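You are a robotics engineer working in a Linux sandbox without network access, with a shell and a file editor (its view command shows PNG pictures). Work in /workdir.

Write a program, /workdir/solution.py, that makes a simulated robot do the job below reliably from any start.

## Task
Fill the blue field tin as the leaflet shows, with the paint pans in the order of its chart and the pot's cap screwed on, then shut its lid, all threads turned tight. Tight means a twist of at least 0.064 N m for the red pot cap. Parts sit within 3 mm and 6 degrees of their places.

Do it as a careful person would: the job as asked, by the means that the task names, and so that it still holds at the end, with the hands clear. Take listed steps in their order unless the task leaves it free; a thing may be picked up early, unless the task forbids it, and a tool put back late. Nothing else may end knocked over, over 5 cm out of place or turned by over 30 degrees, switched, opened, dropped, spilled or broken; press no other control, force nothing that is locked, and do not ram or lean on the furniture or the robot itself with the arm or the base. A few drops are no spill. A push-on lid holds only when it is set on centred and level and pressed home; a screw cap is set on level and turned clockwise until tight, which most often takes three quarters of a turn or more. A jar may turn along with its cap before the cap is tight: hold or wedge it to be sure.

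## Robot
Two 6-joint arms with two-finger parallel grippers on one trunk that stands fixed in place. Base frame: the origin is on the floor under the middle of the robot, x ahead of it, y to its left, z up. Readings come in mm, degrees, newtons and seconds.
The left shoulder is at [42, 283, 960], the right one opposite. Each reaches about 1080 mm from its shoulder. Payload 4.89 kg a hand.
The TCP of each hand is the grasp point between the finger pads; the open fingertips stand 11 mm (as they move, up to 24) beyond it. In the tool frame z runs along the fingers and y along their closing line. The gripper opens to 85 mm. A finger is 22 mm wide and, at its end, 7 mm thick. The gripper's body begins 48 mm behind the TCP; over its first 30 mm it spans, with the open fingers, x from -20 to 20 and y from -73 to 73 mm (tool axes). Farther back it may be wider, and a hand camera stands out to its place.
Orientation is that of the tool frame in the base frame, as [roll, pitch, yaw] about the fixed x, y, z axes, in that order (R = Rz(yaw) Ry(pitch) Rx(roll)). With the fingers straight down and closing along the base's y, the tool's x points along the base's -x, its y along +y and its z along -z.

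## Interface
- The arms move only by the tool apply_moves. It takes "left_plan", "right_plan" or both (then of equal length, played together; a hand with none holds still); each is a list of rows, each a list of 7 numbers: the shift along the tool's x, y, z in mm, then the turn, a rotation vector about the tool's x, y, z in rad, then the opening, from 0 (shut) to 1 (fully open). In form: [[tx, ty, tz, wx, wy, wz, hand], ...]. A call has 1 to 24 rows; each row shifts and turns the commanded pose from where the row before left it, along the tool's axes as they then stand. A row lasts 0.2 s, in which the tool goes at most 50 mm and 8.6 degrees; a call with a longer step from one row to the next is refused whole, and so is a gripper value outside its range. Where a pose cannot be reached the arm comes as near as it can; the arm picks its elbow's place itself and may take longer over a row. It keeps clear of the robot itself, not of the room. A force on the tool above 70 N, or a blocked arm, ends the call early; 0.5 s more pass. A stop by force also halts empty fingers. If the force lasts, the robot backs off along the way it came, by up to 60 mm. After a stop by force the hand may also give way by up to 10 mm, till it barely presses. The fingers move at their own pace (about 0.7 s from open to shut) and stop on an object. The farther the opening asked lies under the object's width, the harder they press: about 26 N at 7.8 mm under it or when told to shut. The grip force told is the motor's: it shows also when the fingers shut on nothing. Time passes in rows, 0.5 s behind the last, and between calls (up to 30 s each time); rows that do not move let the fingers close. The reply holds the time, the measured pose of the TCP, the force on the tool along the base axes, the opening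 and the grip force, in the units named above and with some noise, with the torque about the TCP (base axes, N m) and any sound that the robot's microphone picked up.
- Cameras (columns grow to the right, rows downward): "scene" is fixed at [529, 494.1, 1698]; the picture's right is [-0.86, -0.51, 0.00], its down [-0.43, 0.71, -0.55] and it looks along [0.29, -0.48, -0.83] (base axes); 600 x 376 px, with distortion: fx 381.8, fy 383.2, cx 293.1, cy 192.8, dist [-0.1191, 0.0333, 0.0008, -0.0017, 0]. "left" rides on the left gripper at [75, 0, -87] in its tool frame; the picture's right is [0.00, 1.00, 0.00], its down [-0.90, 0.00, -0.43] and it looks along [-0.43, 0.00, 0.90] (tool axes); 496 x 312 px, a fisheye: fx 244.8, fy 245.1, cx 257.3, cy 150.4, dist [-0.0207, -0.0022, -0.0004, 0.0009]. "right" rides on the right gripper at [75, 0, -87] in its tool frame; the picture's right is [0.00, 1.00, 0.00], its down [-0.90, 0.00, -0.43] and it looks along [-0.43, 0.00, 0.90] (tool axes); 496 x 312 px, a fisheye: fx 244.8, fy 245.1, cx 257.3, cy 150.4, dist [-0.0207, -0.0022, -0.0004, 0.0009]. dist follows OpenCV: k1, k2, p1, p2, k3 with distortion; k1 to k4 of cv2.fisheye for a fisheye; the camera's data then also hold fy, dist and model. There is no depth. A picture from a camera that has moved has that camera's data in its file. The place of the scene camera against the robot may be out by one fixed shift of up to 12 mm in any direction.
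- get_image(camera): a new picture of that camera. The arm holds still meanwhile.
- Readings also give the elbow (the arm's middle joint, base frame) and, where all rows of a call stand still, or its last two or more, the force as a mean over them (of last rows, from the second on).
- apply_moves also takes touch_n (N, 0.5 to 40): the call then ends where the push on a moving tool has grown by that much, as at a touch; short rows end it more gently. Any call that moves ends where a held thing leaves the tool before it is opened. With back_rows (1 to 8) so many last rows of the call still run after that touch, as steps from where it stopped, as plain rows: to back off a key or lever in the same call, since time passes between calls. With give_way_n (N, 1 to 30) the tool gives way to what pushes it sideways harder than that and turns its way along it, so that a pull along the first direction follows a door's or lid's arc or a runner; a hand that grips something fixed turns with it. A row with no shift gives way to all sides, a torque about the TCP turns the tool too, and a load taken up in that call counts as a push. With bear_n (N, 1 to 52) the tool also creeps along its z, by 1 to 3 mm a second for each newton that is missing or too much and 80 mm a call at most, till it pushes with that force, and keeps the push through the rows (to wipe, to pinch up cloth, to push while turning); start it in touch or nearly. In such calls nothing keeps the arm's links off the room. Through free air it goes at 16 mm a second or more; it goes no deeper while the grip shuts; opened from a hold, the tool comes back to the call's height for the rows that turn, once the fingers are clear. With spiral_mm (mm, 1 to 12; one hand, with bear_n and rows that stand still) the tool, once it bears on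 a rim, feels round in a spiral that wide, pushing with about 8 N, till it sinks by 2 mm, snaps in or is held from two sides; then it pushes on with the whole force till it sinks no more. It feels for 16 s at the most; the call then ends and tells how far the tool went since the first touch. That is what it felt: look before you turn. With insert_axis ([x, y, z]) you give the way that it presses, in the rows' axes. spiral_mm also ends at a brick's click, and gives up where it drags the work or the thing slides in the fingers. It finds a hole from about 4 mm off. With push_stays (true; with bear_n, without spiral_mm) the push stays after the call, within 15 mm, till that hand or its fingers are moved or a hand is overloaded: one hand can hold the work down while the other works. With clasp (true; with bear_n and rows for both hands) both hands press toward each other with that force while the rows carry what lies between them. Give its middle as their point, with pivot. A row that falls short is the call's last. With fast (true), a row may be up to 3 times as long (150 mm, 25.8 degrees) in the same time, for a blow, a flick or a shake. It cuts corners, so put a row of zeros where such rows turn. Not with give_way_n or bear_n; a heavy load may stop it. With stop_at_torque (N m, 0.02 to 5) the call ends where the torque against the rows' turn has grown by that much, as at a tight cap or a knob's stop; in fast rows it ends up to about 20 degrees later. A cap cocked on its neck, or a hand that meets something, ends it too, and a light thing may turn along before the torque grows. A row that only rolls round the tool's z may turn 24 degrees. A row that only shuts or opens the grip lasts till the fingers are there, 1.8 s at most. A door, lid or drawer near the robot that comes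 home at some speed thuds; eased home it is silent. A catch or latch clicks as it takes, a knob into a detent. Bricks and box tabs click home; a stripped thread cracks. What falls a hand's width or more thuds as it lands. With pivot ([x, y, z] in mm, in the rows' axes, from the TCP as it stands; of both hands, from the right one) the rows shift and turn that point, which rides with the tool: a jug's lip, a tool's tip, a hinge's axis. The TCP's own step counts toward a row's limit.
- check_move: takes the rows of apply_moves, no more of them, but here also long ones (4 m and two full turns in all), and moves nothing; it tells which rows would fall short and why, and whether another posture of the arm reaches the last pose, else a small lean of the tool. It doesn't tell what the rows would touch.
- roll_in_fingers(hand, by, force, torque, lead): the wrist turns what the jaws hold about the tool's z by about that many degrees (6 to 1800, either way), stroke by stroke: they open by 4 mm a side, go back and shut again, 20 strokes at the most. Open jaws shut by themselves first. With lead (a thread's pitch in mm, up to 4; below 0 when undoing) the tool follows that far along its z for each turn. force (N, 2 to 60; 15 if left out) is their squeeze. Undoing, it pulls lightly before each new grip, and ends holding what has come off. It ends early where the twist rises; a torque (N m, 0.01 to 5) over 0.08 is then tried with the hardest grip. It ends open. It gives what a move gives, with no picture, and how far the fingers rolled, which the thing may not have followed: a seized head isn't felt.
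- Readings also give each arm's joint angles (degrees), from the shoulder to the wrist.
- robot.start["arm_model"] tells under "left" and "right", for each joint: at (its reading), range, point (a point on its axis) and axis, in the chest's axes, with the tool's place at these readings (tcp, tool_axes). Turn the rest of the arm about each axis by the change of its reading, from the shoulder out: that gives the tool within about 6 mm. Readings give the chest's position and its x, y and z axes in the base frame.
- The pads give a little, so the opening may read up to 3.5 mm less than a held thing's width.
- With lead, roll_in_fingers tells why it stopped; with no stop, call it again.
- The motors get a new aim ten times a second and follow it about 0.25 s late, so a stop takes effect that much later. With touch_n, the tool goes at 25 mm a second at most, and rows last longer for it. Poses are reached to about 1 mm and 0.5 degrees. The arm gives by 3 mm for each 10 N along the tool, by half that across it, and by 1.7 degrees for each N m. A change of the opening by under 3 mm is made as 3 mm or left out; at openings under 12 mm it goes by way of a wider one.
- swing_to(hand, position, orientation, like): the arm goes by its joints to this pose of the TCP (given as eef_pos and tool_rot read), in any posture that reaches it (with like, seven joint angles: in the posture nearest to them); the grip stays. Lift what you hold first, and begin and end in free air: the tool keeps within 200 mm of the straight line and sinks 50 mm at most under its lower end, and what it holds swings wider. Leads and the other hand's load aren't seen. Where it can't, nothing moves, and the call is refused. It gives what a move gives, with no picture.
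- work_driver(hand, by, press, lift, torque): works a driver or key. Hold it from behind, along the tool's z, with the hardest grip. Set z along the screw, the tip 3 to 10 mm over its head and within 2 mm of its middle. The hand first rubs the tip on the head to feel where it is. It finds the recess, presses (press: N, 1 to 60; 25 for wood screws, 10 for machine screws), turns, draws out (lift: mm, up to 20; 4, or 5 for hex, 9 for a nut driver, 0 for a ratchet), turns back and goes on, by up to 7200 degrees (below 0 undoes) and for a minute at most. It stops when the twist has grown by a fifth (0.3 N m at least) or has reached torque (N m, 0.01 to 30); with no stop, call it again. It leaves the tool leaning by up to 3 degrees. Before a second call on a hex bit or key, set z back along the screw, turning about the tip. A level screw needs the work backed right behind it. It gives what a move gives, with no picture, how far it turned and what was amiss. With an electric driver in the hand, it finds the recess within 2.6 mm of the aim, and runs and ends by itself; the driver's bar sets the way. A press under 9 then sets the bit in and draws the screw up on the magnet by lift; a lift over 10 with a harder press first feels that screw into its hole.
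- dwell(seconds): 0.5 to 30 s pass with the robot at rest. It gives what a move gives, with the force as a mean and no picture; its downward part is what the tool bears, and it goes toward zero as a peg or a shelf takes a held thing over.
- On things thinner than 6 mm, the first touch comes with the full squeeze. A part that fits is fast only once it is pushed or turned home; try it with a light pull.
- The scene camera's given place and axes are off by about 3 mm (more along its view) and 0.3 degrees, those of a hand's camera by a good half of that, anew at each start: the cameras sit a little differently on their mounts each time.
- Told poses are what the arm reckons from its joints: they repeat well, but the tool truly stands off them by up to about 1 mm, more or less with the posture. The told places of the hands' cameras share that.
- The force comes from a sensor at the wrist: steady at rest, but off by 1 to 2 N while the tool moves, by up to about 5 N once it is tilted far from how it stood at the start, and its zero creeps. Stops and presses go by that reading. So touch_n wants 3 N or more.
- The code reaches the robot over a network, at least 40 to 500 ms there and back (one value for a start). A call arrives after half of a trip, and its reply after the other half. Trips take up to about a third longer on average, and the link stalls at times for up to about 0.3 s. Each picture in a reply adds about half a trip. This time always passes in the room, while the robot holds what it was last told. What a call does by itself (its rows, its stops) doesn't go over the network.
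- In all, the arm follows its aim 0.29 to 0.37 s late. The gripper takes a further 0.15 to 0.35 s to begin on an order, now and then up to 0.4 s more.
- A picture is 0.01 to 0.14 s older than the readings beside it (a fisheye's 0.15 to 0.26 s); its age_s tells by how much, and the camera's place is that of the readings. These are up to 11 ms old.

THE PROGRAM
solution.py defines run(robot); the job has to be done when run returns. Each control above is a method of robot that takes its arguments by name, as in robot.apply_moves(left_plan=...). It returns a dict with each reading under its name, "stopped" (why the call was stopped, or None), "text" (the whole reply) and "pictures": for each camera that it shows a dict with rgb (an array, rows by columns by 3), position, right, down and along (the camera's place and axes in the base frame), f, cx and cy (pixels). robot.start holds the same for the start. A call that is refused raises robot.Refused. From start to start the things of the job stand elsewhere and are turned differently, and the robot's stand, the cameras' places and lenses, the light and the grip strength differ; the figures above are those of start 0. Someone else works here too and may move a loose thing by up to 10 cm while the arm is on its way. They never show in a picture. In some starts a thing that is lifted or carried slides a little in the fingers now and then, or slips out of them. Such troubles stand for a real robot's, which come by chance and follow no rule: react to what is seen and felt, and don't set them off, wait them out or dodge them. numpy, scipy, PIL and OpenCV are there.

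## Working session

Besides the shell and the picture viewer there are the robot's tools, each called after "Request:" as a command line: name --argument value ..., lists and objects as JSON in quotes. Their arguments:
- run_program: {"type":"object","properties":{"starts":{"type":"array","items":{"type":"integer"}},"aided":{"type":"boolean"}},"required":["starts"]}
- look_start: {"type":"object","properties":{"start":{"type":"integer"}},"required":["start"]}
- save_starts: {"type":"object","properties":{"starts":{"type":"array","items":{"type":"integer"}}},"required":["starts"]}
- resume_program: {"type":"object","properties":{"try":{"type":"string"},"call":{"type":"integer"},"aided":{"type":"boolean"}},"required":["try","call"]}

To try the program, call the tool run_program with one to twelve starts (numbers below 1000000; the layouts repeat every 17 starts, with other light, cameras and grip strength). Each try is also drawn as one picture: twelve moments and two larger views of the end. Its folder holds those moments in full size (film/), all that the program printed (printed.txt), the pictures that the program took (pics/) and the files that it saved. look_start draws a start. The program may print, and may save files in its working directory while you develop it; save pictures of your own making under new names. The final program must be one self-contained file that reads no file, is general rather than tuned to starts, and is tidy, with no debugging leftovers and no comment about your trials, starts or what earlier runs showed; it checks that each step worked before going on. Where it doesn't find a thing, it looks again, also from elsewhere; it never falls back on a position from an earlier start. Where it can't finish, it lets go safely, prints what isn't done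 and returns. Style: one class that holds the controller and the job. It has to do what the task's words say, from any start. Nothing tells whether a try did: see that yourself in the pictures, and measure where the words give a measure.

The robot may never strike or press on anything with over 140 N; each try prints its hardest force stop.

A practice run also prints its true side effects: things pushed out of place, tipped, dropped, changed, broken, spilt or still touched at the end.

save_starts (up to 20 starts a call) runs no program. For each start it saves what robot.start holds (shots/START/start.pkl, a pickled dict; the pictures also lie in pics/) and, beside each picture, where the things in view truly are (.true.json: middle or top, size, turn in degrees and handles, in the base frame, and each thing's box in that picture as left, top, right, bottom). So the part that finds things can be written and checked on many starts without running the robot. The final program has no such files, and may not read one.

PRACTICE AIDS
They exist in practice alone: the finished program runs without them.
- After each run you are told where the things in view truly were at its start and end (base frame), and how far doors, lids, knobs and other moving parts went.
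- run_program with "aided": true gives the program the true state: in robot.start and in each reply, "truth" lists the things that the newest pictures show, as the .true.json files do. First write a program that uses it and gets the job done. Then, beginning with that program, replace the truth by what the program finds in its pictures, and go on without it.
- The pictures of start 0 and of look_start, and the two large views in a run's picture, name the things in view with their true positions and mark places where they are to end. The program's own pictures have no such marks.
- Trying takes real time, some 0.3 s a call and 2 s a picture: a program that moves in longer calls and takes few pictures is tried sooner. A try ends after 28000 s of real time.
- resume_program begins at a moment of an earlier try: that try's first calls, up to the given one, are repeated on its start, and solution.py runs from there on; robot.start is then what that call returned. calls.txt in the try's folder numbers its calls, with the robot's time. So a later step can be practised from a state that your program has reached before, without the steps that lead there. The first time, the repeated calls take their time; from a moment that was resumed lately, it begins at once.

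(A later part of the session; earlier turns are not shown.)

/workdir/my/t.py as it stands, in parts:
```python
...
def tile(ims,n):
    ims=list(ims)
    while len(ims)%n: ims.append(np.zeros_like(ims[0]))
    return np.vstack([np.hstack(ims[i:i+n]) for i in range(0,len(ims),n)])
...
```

Request:
run_program --starts '[17,20,21,23,24,25,27,32,33]' --aided true

```text
start 17: the program ran to its end; ended at 70 s after 38 calls; force stops 0; side effects: none; picture: runs/013_start17/film.png
truly, at the start (base frame, mm): blue field tin middle [788.0, -55.0, 769.0], turned -90.0 degrees; yellow paint pan middle [912.0, -415.0, 764.0], turned 11.0 degrees; orange paint pan middle [821.0, 325.0, 760.0], turned -84.0 degrees; red paint pan middle [800.0, -326.0, 764.0], turned -73.0 degrees; pink paint pan middle [795.0, 171.0, 764.0], turned 178.0 degrees; purple paint pan middle [735.0, 148.0, 764.0], turned 93.0 degrees; blue paint pan middle [719.0, -343.0, 764.0], turned -8.0 degrees; teal paint pan middle [810.0, 114.0, 764.0], turned -93.0 degrees; green paint pan middle [897.0, -325.0, 764.0], turned 116.0 degrees; beige paint pan middle [863.0, 151.0, 764.0], turned 159.0 degrees; brown paint pan middle [771.0, -439.0, 759.0], turned -98.0 degrees; grey paint pan middle [801.0, -382.0, 764.0], turned 113.0 degrees; black paint pan middle [775.0, 242.0, 764.0], turned -173.0 degrees; small wiping sponge middle [732.0, 328.0, 763.0], turned 30.0 degrees; little mixing dish middle [905.0, 334.0, 757.0], turned 95.0 degrees; square water pot middle [907.0, -246.0, 770.0], turned -78.0 degrees
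truly, at the end (base frame, mm): blue field tin middle [788.0, -55.0, 769.0], turned -90.0 degrees; yellow paint pan middle [912.0, -415.0, 764.0], turned 11.0 degrees; orange paint pan middle [821.0, 325.0, 760.0], turned -84.0 degrees; red paint pan middle [800.0, -326.0, 764.0], turned -73.0 degrees; pink paint pan middle [795.0, 171.0, 764.0], turned 178.0 degrees; purple paint pan middle [735.0, 148.0, 764.0], turned 93.0 degrees; blue paint pan middle [719.0, -343.0, 764.0], turned -8.0 degrees; teal paint pan middle [810.0, 114.0, 764.0], turned -93.0 degrees; green paint pan middle [897.0, -325.0, 764.0], turned 116.0 degrees; beige paint pan middle [863.0, 151.0, 764.0], turned 159.0 degrees; brown paint pan middle [771.0, -439.0, 759.0], turned -98.0 degrees; grey paint pan middle [801.0, -382.0, 764.0], turned 113.0 degrees; black paint pan middle [775.0, 242.0, 764.0], turned -173.0 degrees; small wiping sponge middle [732.0, 328.0, 763.0], turned 30.0 degrees; little mixing dish middle [905.0, 334.0, 757.0], turned 95.0 degrees; square water pot middle [907.0, -246.0, 770.0], turned -78.0 degrees
tin [788.72 -55.76 754.44  -0.    -0.    -0.15] 0.8241859390434918
left [787.41 -55.73 755.18  -0.    -0.    -0.13] [ 2.08 -1.35  0.   -0.15 -0.1  -0.04] 0.852896920137854
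True [760.8 -55.1 784.8] 37.4 [-0.1, 0.2, 0.9]
left [787.42 -55.72 758.02  -0.    -0.    -0.13] [ 2.08 -1.35 -2.84 -0.15 -0.1  -0.04] 0.8523301463549283
right [787.04 -54.33 757.38  -0.    -0.    -0.18] [ 1.93 -1.23  0.    0.03 -0.24  0.04] 0.8410884157247216
True [759.4 -53.5 784.6] 37.8 [-0.1, -0.1, 1.2]
right [787.04 -54.32 757.87  -0.    -0.    -0.18] [ 1.93 -1.24 -0.48  0.02 -0.24  0.04] 0.8406497362983942
real 89.4792594909668

start 20: the program ran to its end; ended at 76 s after 38 calls; force stops 0; side effects: none; picture: runs/013_start20/film.png
truly, at the start (base frame, mm): blue field tin middle [788.0, 45.0, 769.0], turned -90.0 degrees; yellow paint pan middle [814.0, -115.0, 764.0], turned -81.0 degrees; orange paint pan middle [753.0, 335.0, 764.0], turned 39.0 degrees; red paint pan middle [718.0, -275.0, 764.0], turned 69.0 degrees; pink paint pan middle [830.0, 443.0, 756.0], turned 74.0 degrees; purple paint pan middle [812.0, 198.0, 764.0], turned -23.0 degrees; teal paint pan middle [779.0, 268.0, 764.0], turned 106.0 degrees; green paint pan middle [929.0, -353.0, 756.0], turned 76.0 degrees; beige paint pan middle [729.0, 236.0, 764.0], turned 171.0 degrees; brown paint pan middle [880.0, -203.0, 764.0], turned 78.0 degrees; grey paint pan middle [866.0, -292.0, 764.0], turned -132.0 degrees; black paint pan middle [865.0, 268.0, 764.0], turned -74.0 degrees; small wiping sponge middle [800.0, 362.0, 766.0], turned 35.0 degrees; little mixing dish middle [741.0, 431.0, 761.0], turned 40.0 degrees; square water pot middle [785.0, -322.0, 770.0], turned -84.0 degrees; blue water brush middle [902.0, 285.0, 769.0], turned 180.0 degrees
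truly, at the end (base frame, mm): blue field tin middle [788.0, 45.0, 769.0], turned -90.0 degrees; yellow paint pan middle [814.0, -115.0, 764.0], turned -81.0 degrees; orange paint pan middle [753.0, 335.0, 764.0], turned 39.0 degrees; red paint pan middle [718.0, -275.0, 764.0], turned 69.0 degrees; pink paint pan middle [830.0, 443.0, 756.0], turned 74.0 degrees; purple paint pan middle [812.0, 198.0, 764.0], turned -23.0 degrees; teal paint pan middle [779.0, 268.0, 764.0], turned 106.0 degrees; green paint pan middle [929.0, -353.0, 756.0], turned 76.0 degrees; beige paint pan middle [729.0, 236.0, 764.0], turned 171.0 degrees; brown paint pan middle [880.0, -203.0, 764.0], turned 78.0 degrees; grey paint pan middle [866.0, -292.0, 764.0], turned -132.0 degrees; black paint pan middle [865.0, 268.0, 764.0], turned -74.0 degrees; small wiping sponge middle [800.0, 362.0, 766.0], turned 35.0 degrees; little mixing dish middle [741.0, 431.0, 761.0], turned 40.0 degrees; square water pot middle [785.0, -322.0, 770.0], turned -84.0 degrees; blue water brush middle [902.0, 285.0, 769.0], turned 180.0 degrees
tin [785.85  45.32 761.33   0.    -0.     0.01] 0.865793405124051
left [786.74  44.33 760.72   0.    -0.    -0.  ] [-0.36 -1.24  0.   -0.08 -0.12 -0.01] 0.8132388437718874
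True [759.7  45.3 784.5] 38.0 [0.2, 0.4, 1.0]
left [786.74  44.32 757.79   0.    -0.    -0.  ] [-0.37 -1.23  2.93 -0.08 -0.12 -0.01] 0.8136973340942942
right [787.87  44.81 758.69   0.    -0.    -0.27] [ 1.06  1.23  0.   -0.2  -0.06  0.  ] 0.7117487609792361
True [761.7  45.9 785. ] 38.3 [-0.2, -0.2, 1.0]
right [787.87  44.8  758.33   0.    -0.    -0.27] [ 1.06  1.23  0.36 -0.2  -0.06  0.01] 0.709879830001029
real 91.2895917892456

start 21: the program ran to its end; ended at 66 s after 38 calls; force stops 0; side effects: none; picture: runs/013_start21/film.png
truly, at the start (base frame, mm): blue field tin middle [738.0, -55.0, 769.0], turned -90.0 degrees; yellow paint pan middle [783.0, -436.0, 760.0], turned 71.0 degrees; orange paint pan middle [785.0, 93.0, 764.0], turned 75.0 degrees; red paint pan middle [865.0, -308.0, 764.0], turned 142.0 degrees; pink paint pan middle [688.0, 234.0, 764.0], turned 177.0 degrees; purple paint pan middle [673.0, 88.0, 764.0], turned -99.0 degrees; blue paint pan middle [814.0, -365.0, 764.0], turned 110.0 degrees; teal paint pan middle [799.0, 145.0, 764.0], turned 52.0 degrees; green paint pan middle [743.0, -328.0, 764.0], turned -176.0 degrees; beige paint pan middle [741.0, 204.0, 764.0], turned -71.0 degrees; brown paint pan middle [879.0, -364.0, 764.0], turned 31.0 degrees; grey paint pan middle [714.0, -217.0, 764.0], turned 39.0 degrees; black paint pan middle [795.0, 291.0, 764.0], turned 122.0 degrees; small wiping sponge middle [810.0, 200.0, 766.0], turned -149.0 degrees; little mixing dish middle [680.0, 343.0, 757.0], turned 177.0 degrees; square water pot middle [794.0, -287.0, 770.0], turned 28.0 degrees
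truly, at the end (base frame, mm): blue field tin middle [738.0, -55.0, 769.0], turned -90.0 degrees; yellow paint pan middle [783.0, -436.0, 760.0], turned 71.0 degrees; orange paint pan middle [785.0, 93.0, 764.0], turned 75.0 degrees; red paint pan middle [865.0, -308.0, 764.0], turned 142.0 degrees; pink paint pan middle [688.0, 234.0, 764.0], turned 177.0 degrees; purple paint pan middle [673.0, 88.0, 764.0], turned -99.0 degrees; blue paint pan middle [814.0, -365.0, 764.0], turned 110.0 degrees; teal paint pan middle [799.0, 145.0, 764.0], turned 52.0 degrees; green paint pan middle [743.0, -328.0, 764.0], turned -176.0 degrees; beige paint pan middle [741.0, 204.0, 764.0], turned -71.0 degrees; brown paint pan middle [879.0, -364.0, 764.0], turned 31.0 degrees; grey paint pan middle [714.0, -217.0, 764.0], turned 39.0 degrees; black paint pan middle [795.0, 291.0, 764.0], turned 122.0 degrees; small wiping sponge middle [810.0, 200.0, 766.0], turned -149.0 degrees; little mixing dish middle [680.0, 343.0, 757.0], turned 177.0 degrees; square water pot middle [794.0, -287.0, 770.0], turned 28.0 degrees
tin [735.72 -56.15 760.1    0.    -0.    -0.06] 0.8092100059936983
left [735.81 -55.91 761.2    0.    -0.     0.03] [-0.03  0.09  0.    0.01 -0.12 -0.02] 0.7839873023615144
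True [708.5 -54.7 784.3] 38.5 [-0.5, 0.2, 1.1]
left [735.81 -55.92 757.66   0.    -0.     0.03] [-0.04  0.09  3.52  0.02 -0.12 -0.02] 0.7838262903824406
right [736.82 -55.49 757.55   0.    -0.     0.01] [-1.41  1.08  0.   -0.06 -0.05  0.01] 0.8371165443268542
True [709.9 -54.7 784.6] 38.1 [-0.7, 0.1, 0.7]
right [736.82 -55.5  757.9    0.    -0.     0.01] [-1.41  1.08 -0.36 -0.06 -0.05  0.01] 0.8371797348451452
real 85.53012800216675

start 23: the program ran to its end; ended at 71 s after 38 calls; force stops 0; side effects: none; picture: runs/013_start23/film.png
truly, at the start (base frame, mm): blue field tin middle [738.0, 45.0, 769.0], turned -90.0 degrees; yellow paint pan middle [867.0, -109.0, 764.0], turned 47.0 degrees; orange paint pan middle [679.0, 322.0, 764.0], turned -123.0 degrees; pink paint pan middle [668.0, 211.0, 764.0], turned 17.0 degrees; purple paint pan middle [725.0, 391.0, 764.0], turned 96.0 degrees; blue paint pan middle [733.0, -343.0, 756.0], turned -6.0 degrees; teal paint pan middle [803.0, 309.0, 764.0], turned -177.0 degrees; green paint pan middle [791.0, -353.0, 756.0], turned 75.0 degrees; beige paint pan middle [733.0, 209.0, 764.0], turned 14.0 degrees; brown paint pan middle [879.0, -221.0, 764.0], turned 61.0 degrees; grey paint pan middle [818.0, -129.0, 764.0], turned -15.0 degrees; black paint pan middle [807.0, 230.0, 764.0], turned 45.0 degrees; small wiping sponge middle [811.0, 433.0, 758.0], turned -56.0 degrees; little mixing dish middle [798.0, 373.0, 765.0], turned -55.0 degrees; square water pot middle [677.0, -342.0, 766.0], turned 141.0 degrees; blue water brush middle [852.0, 285.0, 769.0], turned 180.0 degrees
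truly, at the end (base frame, mm): blue field tin middle [738.0, 45.0, 769.0], turned -90.0 degrees; yellow paint pan middle [867.0, -109.0, 764.0], turned 47.0 degrees; orange paint pan middle [679.0, 322.0, 764.0], turned -123.0 degrees; pink paint pan middle [668.0, 211.0, 764.0], turned 17.0 degrees; purple paint pan middle [725.0, 391.0, 764.0], turned 96.0 degrees; blue paint pan middle [733.0, -343.0, 756.0], turned -6.0 degrees; teal paint pan middle [803.0, 309.0, 764.0], turned -177.0 degrees; green paint pan middle [791.0, -353.0, 756.0], turned 75.0 degrees; beige paint pan middle [733.0, 209.0, 764.0], turned 14.0 degrees; brown paint pan middle [879.0, -221.0, 764.0], turned 61.0 degrees; grey paint pan middle [818.0, -129.0, 764.0], turned -15.0 degrees; black paint pan middle [807.0, 230.0, 764.0], turned 45.0 degrees; small wiping sponge middle [811.0, 433.0, 758.0], turned -56.0 degrees; little mixing dish middle [798.0, 373.0, 765.0], turned -55.0 degrees; square water pot middle [677.0, -342.0, 766.0], turned 141.0 degrees; blue water brush middle [852.0, 285.0, 769.0], turned 180.0 degrees
tin [735.23  43.84 761.58  -0.    -0.    -0.04] 0.8563372681624496
left [736.67  44.07 761.28  -0.    -0.    -0.04] [-0.56 -0.65  0.   -0.1  -0.18 -0.03] 0.7906661478009179
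True [709.5  45.6 784.5] 38.0 [0.6, 0.4, 0.8]
left [736.68  44.08 757.79  -0.    -0.    -0.05] [-0.57 -0.65  3.48 -0.1  -0.18 -0.03] 0.7910032525273462
right [737.24  44.19 754.66  -0.    -0.    -0.11] [-0.87  0.45 -0.   -0.08 -0.15  0.01] 0.8534914329693861
True [710.5  45.1 784.3] 37.7 [0.5, 0.2, 0.9]
right [737.24  44.2  757.55  -0.    -0.    -0.11] [-0.85  0.46 -2.9  -0.08 -0.16  0.01] 0.8509584274978117
real 87.5696370601654

start 24: the program ran to its end; ended at 82 s after 38 calls; force stops 0; side effects: none; picture: runs/013_start24/film.png
truly, at the start (base frame, mm): blue field tin middle [788.0, -105.0, 769.0], turned -90.0 degrees; yellow paint pan middle [877.0, -425.0, 764.0], turned -45.0 degrees; orange paint pan middle [794.0, 199.0, 764.0], turned 167.0 degrees; red paint pan middle [933.0, -392.0, 764.0], turned -42.0 degrees; pink paint pan middle [787.0, 151.0, 764.0], turned -134.0 degrees; purple paint pan middle [733.0, 178.0, 764.0], turned 22.0 degrees; blue paint pan middle [762.0, -264.0, 764.0], turned 117.0 degrees; teal paint pan middle [721.0, 126.0, 764.0], turned -77.0 degrees; green paint pan middle [779.0, -316.0, 764.0], turned 155.0 degrees; beige paint pan middle [838.0, 203.0, 764.0], turned 56.0 degrees; brown paint pan middle [913.0, -259.0, 764.0], turned -33.0 degrees; grey paint pan middle [864.0, -489.0, 760.0], turned 7.0 degrees; black paint pan middle [813.0, 71.0, 764.0], turned 89.0 degrees; small wiping sponge middle [730.0, 250.0, 766.0], turned -10.0 degrees; little mixing dish middle [898.0, 292.0, 757.0], turned -180.0 degrees; square water pot middle [921.0, -323.0, 770.0], turned -86.0 degrees
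truly, at the end (base frame, mm): blue field tin middle [788.0, -105.0, 769.0], turned -90.0 degrees; yellow paint pan middle [877.0, -425.0, 764.0], turned -45.0 degrees; orange paint pan middle [794.0, 199.0, 764.0], turned 167.0 degrees; red paint pan middle [933.0, -392.0, 764.0], turned -42.0 degrees; pink paint pan middle [787.0, 151.0, 764.0], turned -134.0 degrees; purple paint pan middle [733.0, 178.0, 764.0], turned 22.0 degrees; blue paint pan middle [762.0, -264.0, 764.0], turned 117.0 degrees; teal paint pan middle [721.0, 126.0, 764.0], turned -77.0 degrees; green paint pan middle [779.0, -316.0, 764.0], turned 155.0 degrees; beige paint pan middle [838.0, 203.0, 764.0], turned 56.0 degrees; grey paint pan middle [864.0, -489.0, 760.0], turned 7.0 degrees; black paint pan middle [813.0, 71.0, 764.0], turned 89.0 degrees; small wiping sponge middle [730.0, 250.0, 766.0], turned -11.0 degrees; little mixing dish middle [898.0, 292.0, 757.0], turned -180.0 degrees; square water pot middle [921.0, -323.0, 770.0], turned -86.0 degrees; blue water brush middle [902.0, 135.0, 769.0], turned -180.0 degrees
truly, parts that move: field tin lid turns from 0 (shut) to 118 (open) degrees: 118 at the start, 118 to 118 on the way, 118 at the end
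tin [ 787.18 -106.17  757.24    0.     -0.     -0.06] 0.908691153952226
left [ 788.23 -105.68  758.04    0.     -0.      0.  ] [ 0.08 -0.85  0.   -0.07 -0.28 -0.06] 0.8748552272325177
True [ 761.4 -105.2  784.6] 38.0 [-0.2, -0.2, 1.2]
left [ 788.23 -105.68  757.89    0.     -0.     -0.  ] [ 0.08 -0.85  0.15 -0.07 -0.28 -0.06] 0.8740142740917788
right [ 787.17 -104.67  758.79    0.     -0.      0.14] [ 1.19 -0.01  0.   -0.19 -0.03  0.02] 0.7630663323905061
True [ 760.1 -104.1  784.9] 37.7 [0.5, 0.2, 0.7]
right [ 787.17 -104.69  758.15    0.     -0.      0.15] [ 1.19 -0.03  0.63 -0.2  -0.03  0.02] 0.7627491800272956
real 100.17286562919617

start 25: the program ran to its end; ended at 74 s after 38 calls; force stops 0; side effects: none; picture: runs/013_start25/film.png
truly, at the start (base frame, mm): blue field tin middle [688.0, -5.0, 769.0], turned -90.0 degrees; yellow paint pan middle [687.0, -217.0, 764.0], turned -15.0 degrees; orange paint pan middle [657.0, 264.0, 764.0], turned -90.0 degrees; red paint pan middle [827.0, -288.0, 764.0], turned -83.0 degrees; pink paint pan middle [748.0, 336.0, 764.0], turned 126.0 degrees; purple paint pan middle [693.0, 185.0, 764.0], turned -13.0 degrees; blue paint pan middle [848.0, -139.0, 761.0], turned 153.0 degrees; teal paint pan middle [643.0, 178.0, 764.0], turned 113.0 degrees; green paint pan middle [762.0, -225.0, 764.0], turned -137.0 degrees; beige paint pan middle [735.0, 158.0, 764.0], turned 109.0 degrees; brown paint pan middle [626.0, -159.0, 764.0], turned 147.0 degrees; grey paint pan middle [708.0, -386.0, 756.0], turned -93.0 degrees; black paint pan middle [672.0, 379.0, 760.0], turned -67.0 degrees; small wiping sponge middle [623.0, 319.0, 766.0], turned -42.0 degrees; little mixing dish middle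 [804.0, 373.0, 762.0], turned 3.0 degrees; square water pot middle [811.0, -348.0, 770.0], turned -132.0 degrees
truly, at the end (base frame, mm): blue field tin middle [733.0, -41.0, 769.0], turned -85.0 degrees; yellow paint pan middle [687.0, -217.0, 764.0], turned -15.0 degrees; orange paint pan middle [657.0, 264.0, 764.0], turned -90.0 degrees; red paint pan middle [827.0, -288.0, 764.0], turned -83.0 degrees; pink paint pan middle [748.0, 336.0, 764.0], turned 126.0 degrees; purple paint pan middle [693.0, 185.0, 764.0], turned -13.0 degrees; teal paint pan middle [643.0, 178.0, 764.0], turned 113.0 degrees; green paint pan middle [762.0, -225.0, 764.0], turned -137.0 degrees; beige paint pan middle [735.0, 158.0, 764.0], turned 109.0 degrees; brown paint pan middle [626.0, -159.0, 764.0], turned 147.0 degrees; grey paint pan middle [708.0, -386.0, 756.0], turned -93.0 degrees; black paint pan middle [672.0, 379.0, 760.0], turned -67.0 degrees; small wiping sponge middle [623.0, 319.0, 766.0], turned -42.0 degrees; little mixing dish middle [804.0, 373.0, 762.0], turned 3.0 degrees; square water pot middle [811.0, -348.0, 770.0], turned -132.0 degrees; blue water brush middle [802.0, 235.0, 769.0], turned 180.0 degrees
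truly, parts that move: field tin lid turns from 0 (shut) to 118 (open) degrees: 118 at the start, 118 to 118 on the way, 118 at the end
tin [684.17  -6.61 756.11  -0.    -0.     0.08] 0.8711383368310419
left [683.4   -5.23 755.65  -0.    -0.     0.06] [ 0.82  0.65 -0.   -0.11  0.11  0.01] 0.3583558307208208
True [655.8  -4.6 794.3] 38.4 [0.1, -0.5, 1.8]
left [684.31  -4.81 767.64  -0.    -0.     0.08] [  0.08   1.25 -11.75  -0.05   0.04   0.  ] 0.3607063212435869
right [676.27  -9.62 769.21  -0.    -0.     1.64] [-4.99  0.61  0.   -0.07  0.06 -0.  ] 0.1105201209740726
False [648.8  -9.3 785.8] 37.6 [0.4, 0.7, 0.2]
right [675.84  -7.37 759.04  -0.    -0.     0.01] [-6.29  1.2   2.53 -0.    0.35 -0.05] 0.18143600540532287
real 83.92746877670288

start 27: the program ran to its end; ended at 66 s after 38 calls; force stops 0; side effects: none; picture: runs/013_start27/film.png
truly, at the start (base frame, mm): blue field tin middle [738.0, -105.0, 769.0], turned -90.0 degrees; yellow paint pan middle [667.0, -293.0, 764.0], turned -161.0 degrees; orange paint pan middle [707.0, 164.0, 764.0], turned -90.0 degrees; red paint pan middle [830.0, -241.0, 764.0], turned -105.0 degrees; pink paint pan middle [820.0, 109.0, 764.0], turned -172.0 degrees; purple paint pan middle [679.0, 232.0, 764.0], turned -35.0 degrees; blue paint pan middle [762.0, -367.0, 764.0], turned -111.0 degrees; teal paint pan middle [688.0, 73.0, 764.0], turned 25.0 degrees; green paint pan middle [670.0, -469.0, 764.0], turned -44.0 degrees; beige paint pan middle [751.0, 111.0, 764.0], turned -84.0 degrees; brown paint pan middle [825.0, -350.0, 764.0], turned -20.0 degrees; grey paint pan middle [704.0, -416.0, 764.0], turned -130.0 degrees; black paint pan middle [775.0, 60.0, 764.0], turned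 -90.0 degrees; small wiping sponge middle [727.0, 241.0, 766.0], turned 148.0 degrees; little mixing dish middle [816.0, 259.0, 765.0], turned -62.0 degrees; square water pot middle [785.0, -489.0, 767.0], turned -128.0 degrees
truly, at the end (base frame, mm): blue field tin middle [738.0, -105.0, 769.0], turned -90.0 degrees; yellow paint pan middle [667.0, -293.0, 764.0], turned -161.0 degrees; orange paint pan middle [707.0, 164.0, 764.0], turned -90.0 degrees; pink paint pan middle [820.0, 109.0, 764.0], turned -172.0 degrees; purple paint pan middle [679.0, 232.0, 764.0], turned -35.0 degrees; blue paint pan middle [762.0, -367.0, 764.0], turned -111.0 degrees; teal paint pan middle [688.0, 73.0, 764.0], turned 25.0 degrees; green paint pan middle [670.0, -469.0, 764.0], turned -44.0 degrees; beige paint pan middle [751.0, 111.0, 764.0], turned -84.0 degrees; brown paint pan middle [825.0, -350.0, 764.0], turned -20.0 degrees; grey paint pan middle [704.0, -416.0, 764.0], turned -130.0 degrees; black paint pan middle [775.0, 60.0, 764.0], turned -90.0 degrees; small wiping sponge middle [727.0, 241.0, 766.0], turned 148.0 degrees; little mixing dish middle [816.0, 259.0, 765.0], turned -62.0 degrees; square water pot middle [785.0, -489.0, 767.0], turned -128.0 degrees; blue water brush middle [852.0, 135.0, 769.0], turned 180.0 degrees
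tin [ 735.5  -107.72  755.64    0.     -0.      0.  ] 0.9224911101913759
left [ 735.54 -105.04  756.09    0.     -0.     -0.11] [ 0.91  0.57  0.   -0.2  -0.16 -0.05] 0.8628459716011516
True [ 708.8 -103.9  784.5] 38.1 [0.3, 0.4, 2.2]
left [ 735.54 -105.04  757.8     0.     -0.     -0.11] [ 0.91  0.57 -1.71 -0.2  -0.16 -0.05] 0.8620123886748714
right [ 737.33 -106.69  761.98    0.     -0.     -0.02] [-1.13  2.04  0.   -0.09 -0.37  0.06] 0.7633261934491028
True [ 711.3 -106.   785.5] 37.4 [0.1, 0.3, 0.9]
right [ 737.33 -106.7   758.72    0.     -0.     -0.01] [-1.12  2.04  3.25 -0.09 -0.37  0.07] 0.7627742168839446
real 80.72301983833313

start 32: the program ran to its end; ended at 68 s after 38 calls; force stops 0; side effects: none; picture: runs/013_start32/film.png
truly, at the start (base frame, mm): blue field tin middle [788.0, 45.0, 769.0], turned -90.0 degrees; yellow paint pan middle [826.0, -150.0, 764.0], turned -123.0 degrees; orange paint pan middle [759.0, 215.0, 764.0], turned -156.0 degrees; red paint pan middle [740.0, -116.0, 764.0], turned 81.0 degrees; pink paint pan middle [728.0, 284.0, 764.0], turned -98.0 degrees; purple paint pan middle [749.0, 428.0, 761.0], turned 49.0 degrees; blue paint pan middle [820.0, -354.0, 756.0], turned 169.0 degrees; teal paint pan middle [831.0, 439.0, 756.0], turned -146.0 degrees; green paint pan middle [719.0, -237.0, 764.0], turned -29.0 degrees; beige paint pan middle [826.0, 213.0, 764.0], turned -177.0 degrees; brown paint pan middle [744.0, -323.0, 764.0], turned 156.0 degrees; grey paint pan middle [815.0, -265.0, 764.0], turned 155.0 degrees; black paint pan middle [857.0, 381.0, 764.0], turned 125.0 degrees; small wiping sponge middle [773.0, 261.0, 766.0], turned 96.0 degrees; little mixing dish middle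 [859.0, 323.0, 765.0], turned 171.0 degrees; square water pot middle [920.0, -267.0, 770.0], turned 92.0 degrees
truly, at the end (base frame, mm): blue field tin middle [788.0, 45.0, 769.0], turned -90.0 degrees; yellow paint pan middle [826.0, -150.0, 764.0], turned -123.0 degrees; orange paint pan middle [759.0, 215.0, 764.0], turned -156.0 degrees; red paint pan middle [740.0, -116.0, 764.0], turned 81.0 degrees; pink paint pan middle [728.0, 284.0, 764.0], turned -98.0 degrees; purple paint pan middle [749.0, 428.0, 761.0], turned 49.0 degrees; blue paint pan middle [820.0, -354.0, 756.0], turned 169.0 degrees; teal paint pan middle [831.0, 439.0, 756.0], turned -146.0 degrees; green paint pan middle [719.0, -237.0, 764.0], turned -29.0 degrees; beige paint pan middle [826.0, 213.0, 764.0], turned -177.0 degrees; brown paint pan middle [744.0, -323.0, 764.0], turned 156.0 degrees; grey paint pan middle [815.0, -265.0, 764.0], turned 155.0 degrees; black paint pan middle [857.0, 381.0, 764.0], turned 125.0 degrees; small wiping sponge middle [773.0, 261.0, 766.0], turned 96.0 degrees; little mixing dish middle [859.0, 323.0, 765.0], turned 171.0 degrees; square water pot middle [920.0, -267.0, 770.0], turned 92.0 degrees
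tin [786.47  45.8  758.2   -0.     0.     0.07] 0.8738916077289632
left [787.08  45.93 757.95  -0.     0.     0.14] [ 0.09 -0.18  0.    0.01 -0.04 -0.03] 0.8087919527059216
True [759.8  46.5 784.8] 38.1 [0.1, 0.0, 1.3]
left [787.09  45.94 758.1   -0.     0.     0.13] [ 0.09 -0.17 -0.16  0.01 -0.04 -0.03] 0.8088500215317528
right [786.44  44.4  760.12  -0.     0.    -0.02] [-1.09 -1.97  0.   -0.05 -0.06  0.01] 0.8525997546136701
True [759.2  45.6 784.9] 38.1 [0.7, -2.0, 0.6]
right [786.43  44.4  758.2   -0.     0.    -0.02] [-1.09 -1.98  1.92 -0.05 -0.06  0.01] 0.851429625629706
real 91.36992406845093

start 33: the program ran to its end; ended at 67 s after 38 calls; force stops 0; side effects: none; picture: runs/013_start33/film.png
truly, at the start (base frame, mm): blue field tin middle [688.0, -105.0, 769.0], turned -90.0 degrees; yellow paint pan middle [779.0, -411.0, 764.0], turned -10.0 degrees; orange paint pan middle [715.0, 59.0, 764.0], turned -12.0 degrees; red paint pan middle [625.0, -483.0, 760.0], turned 93.0 degrees; pink paint pan middle [725.0, 112.0, 764.0], turned -90.0 degrees; purple paint pan middle [629.0, 55.0, 764.0], turned 83.0 degrees; blue paint pan middle [801.0, -489.0, 761.0], turned -149.0 degrees; teal paint pan middle [807.0, 274.0, 760.0], turned 87.0 degrees; green paint pan middle [672.0, -416.0, 764.0], turned 132.0 degrees; beige paint pan middle [669.0, 233.0, 764.0], turned 79.0 degrees; brown paint pan middle [673.0, -318.0, 764.0], turned -59.0 degrees; grey paint pan middle [838.0, -369.0, 764.0], turned -173.0 degrees; black paint pan middle [641.0, 109.0, 764.0], turned -13.0 degrees; small wiping sponge middle [646.0, 282.0, 762.0], turned -50.0 degrees; little mixing dish middle [746.0, 259.0, 765.0], turned 162.0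 degrees; square water pot middle [793.0, -268.0, 770.0], turned 67.0 degrees
truly, at the end (base frame, mm): blue field tin middle [688.0, -105.0, 769.0], turned -90.0 degrees; yellow paint pan middle [779.0, -411.0, 764.0], turned -10.0 degrees; orange paint pan middle [715.0, 59.0, 764.0], turned -12.0 degrees; red paint pan middle [625.0, -483.0, 760.0], turned 92.0 degrees; pink paint pan middle [725.0, 112.0, 764.0], turned -90.0 degrees; purple paint pan middle [629.0, 55.0, 764.0], turned 83.0 degrees; blue paint pan middle [801.0, -489.0, 761.0], turned -149.0 degrees; teal paint pan middle [807.0, 274.0, 760.0], turned 87.0 degrees; green paint pan middle [672.0, -416.0, 764.0], turned 132.0 degrees; beige paint pan middle [669.0, 233.0, 764.0], turned 79.0 degrees; brown paint pan middle [673.0, -318.0, 764.0], turned -59.0 degrees; grey paint pan middle [838.0, -369.0, 764.0], turned -173.0 degrees; black paint pan middle [641.0, 109.0, 764.0], turned -13.0 degrees; small wiping sponge middle [646.0, 282.0, 762.0], turned -50.0 degrees; little mixing dish middle [746.0, 259.0, 765.0], turned 162.0 degrees; square water pot middle [793.0, -268.0, 770.0], turned 67.0 degrees
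tin [ 684.06 -108.08  761.01    0.      0.     -0.04] 0.8371245620773203
left [ 686.66 -107.16  761.17    0.      0.     -0.07] [-1.65 -0.97  0.   -0.2  -0.1  -0.  ] 0.8118936365112843
True [ 659.8 -106.3  784.5] 38.0 [0.1, 0.4, 1.1]
left [ 686.66 -107.16  757.79    0.      0.     -0.08] [-1.65 -0.98  3.38 -0.21 -0.1  -0.01] 0.8105838753597928
right [ 687.31 -106.13  758.49    0.      0.     -0.16] [ 1.01  1.38  0.   -0.01 -0.27  0.02] 0.7736911843275771
True [ 659.9 -104.6  784. ] 38.0 [0.0, -0.4, 1.1]
right [ 687.31 -106.11  757.29    0.      0.     -0.17] [ 1.01  1.39  1.2  -0.01 -0.26  0.02] 0.7724766431307614
real 81.08170914649963
```

```bash
cd /workdir; for d in runs/013_*; do stat -c "%n %y" $d/data.pkl; done; cat runs/013_start25/calls.txt | cut -c1-150 | head -20; python - <<'E'
import sys; sys.path.insert(0,'my')
from t import *
D=pickle.load(open('runs/013_start25/data.pkl','rb'))
print([[t['centre'] for t in (l['truth'] or []) if 'tin' in t['name']] for l in D['log']])
D=pickle.load(open('runs/013_start33/data.pkl','rb')); E=pickle.load(open('runs/013_start27/data.pkl','rb'))
cv2.imwrite('my/a.png',tile([l['pic']['rgb'][:,:,::-1] for l in D['log']+E['log'] if l['tag']=='survey'],4))
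E
```

```text
runs/013_start17/data.pkl 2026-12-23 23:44:43.315852180 +0000
runs/013_start20/data.pkl 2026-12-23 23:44:45.134774741 +0000
runs/013_start21/data.pkl 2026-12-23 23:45:17.711533371 +0000
runs/013_start23/data.pkl 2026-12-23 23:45:17.711533371 +0000
runs/013_start24/data.pkl 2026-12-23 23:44:54.014746143 +0000
runs/013_start25/data.pkl 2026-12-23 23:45:53.386748648 +0000
runs/013_start27/data.pkl 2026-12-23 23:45:13.205080328 +0000
runs/013_start32/data.pkl 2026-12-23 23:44:45.211962746 +0000
runs/013_start33/data.pkl 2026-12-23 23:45:08.686854686 +0000
1 1.6 s apply_moves
2 4.0 s apply_moves
3 7.4 s apply_moves
4 7.6 s get_image
5 10.3 s apply_moves
6 10.5 s get_image
7 12.8 s apply_moves
8 13.0 s get_image
9 16.9 s apply_moves
10 17.2 s get_image
11 23.1 s apply_moves
12 24.2 s apply_moves
13 24.4 s get_image
14 28.4 s apply_moves
15 29.9 s apply_moves
16 31.6 s apply_moves
17 34.1 s apply_moves
18 34.4 s get_image
19 36.9 s apply_moves
20 37.1 s get_image
[[[688.0, -5.0, 769.0]], [[688.0, -5.0, 769.0]], [[733.0, -41.0, 769.0]], [[733.0, -41.0, 769.0]], [[733.0, -41.0, 769.0]], [[733.0, -41.0, 769.0]], [[733.0, -41.0, 769.0]], [[733.0, -41.0, 769.0]], [[733.0, -41.0, 769.0]], [[733.0, -41.0, 769.0], [727.0, -5.0, 760.0]], [[733.0, -41.0, 769.0], [727.0, -5.0, 760.0]], [[733.0, -41.0, 769.0]], [[733.0, -41.0, 769.0]]]
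```

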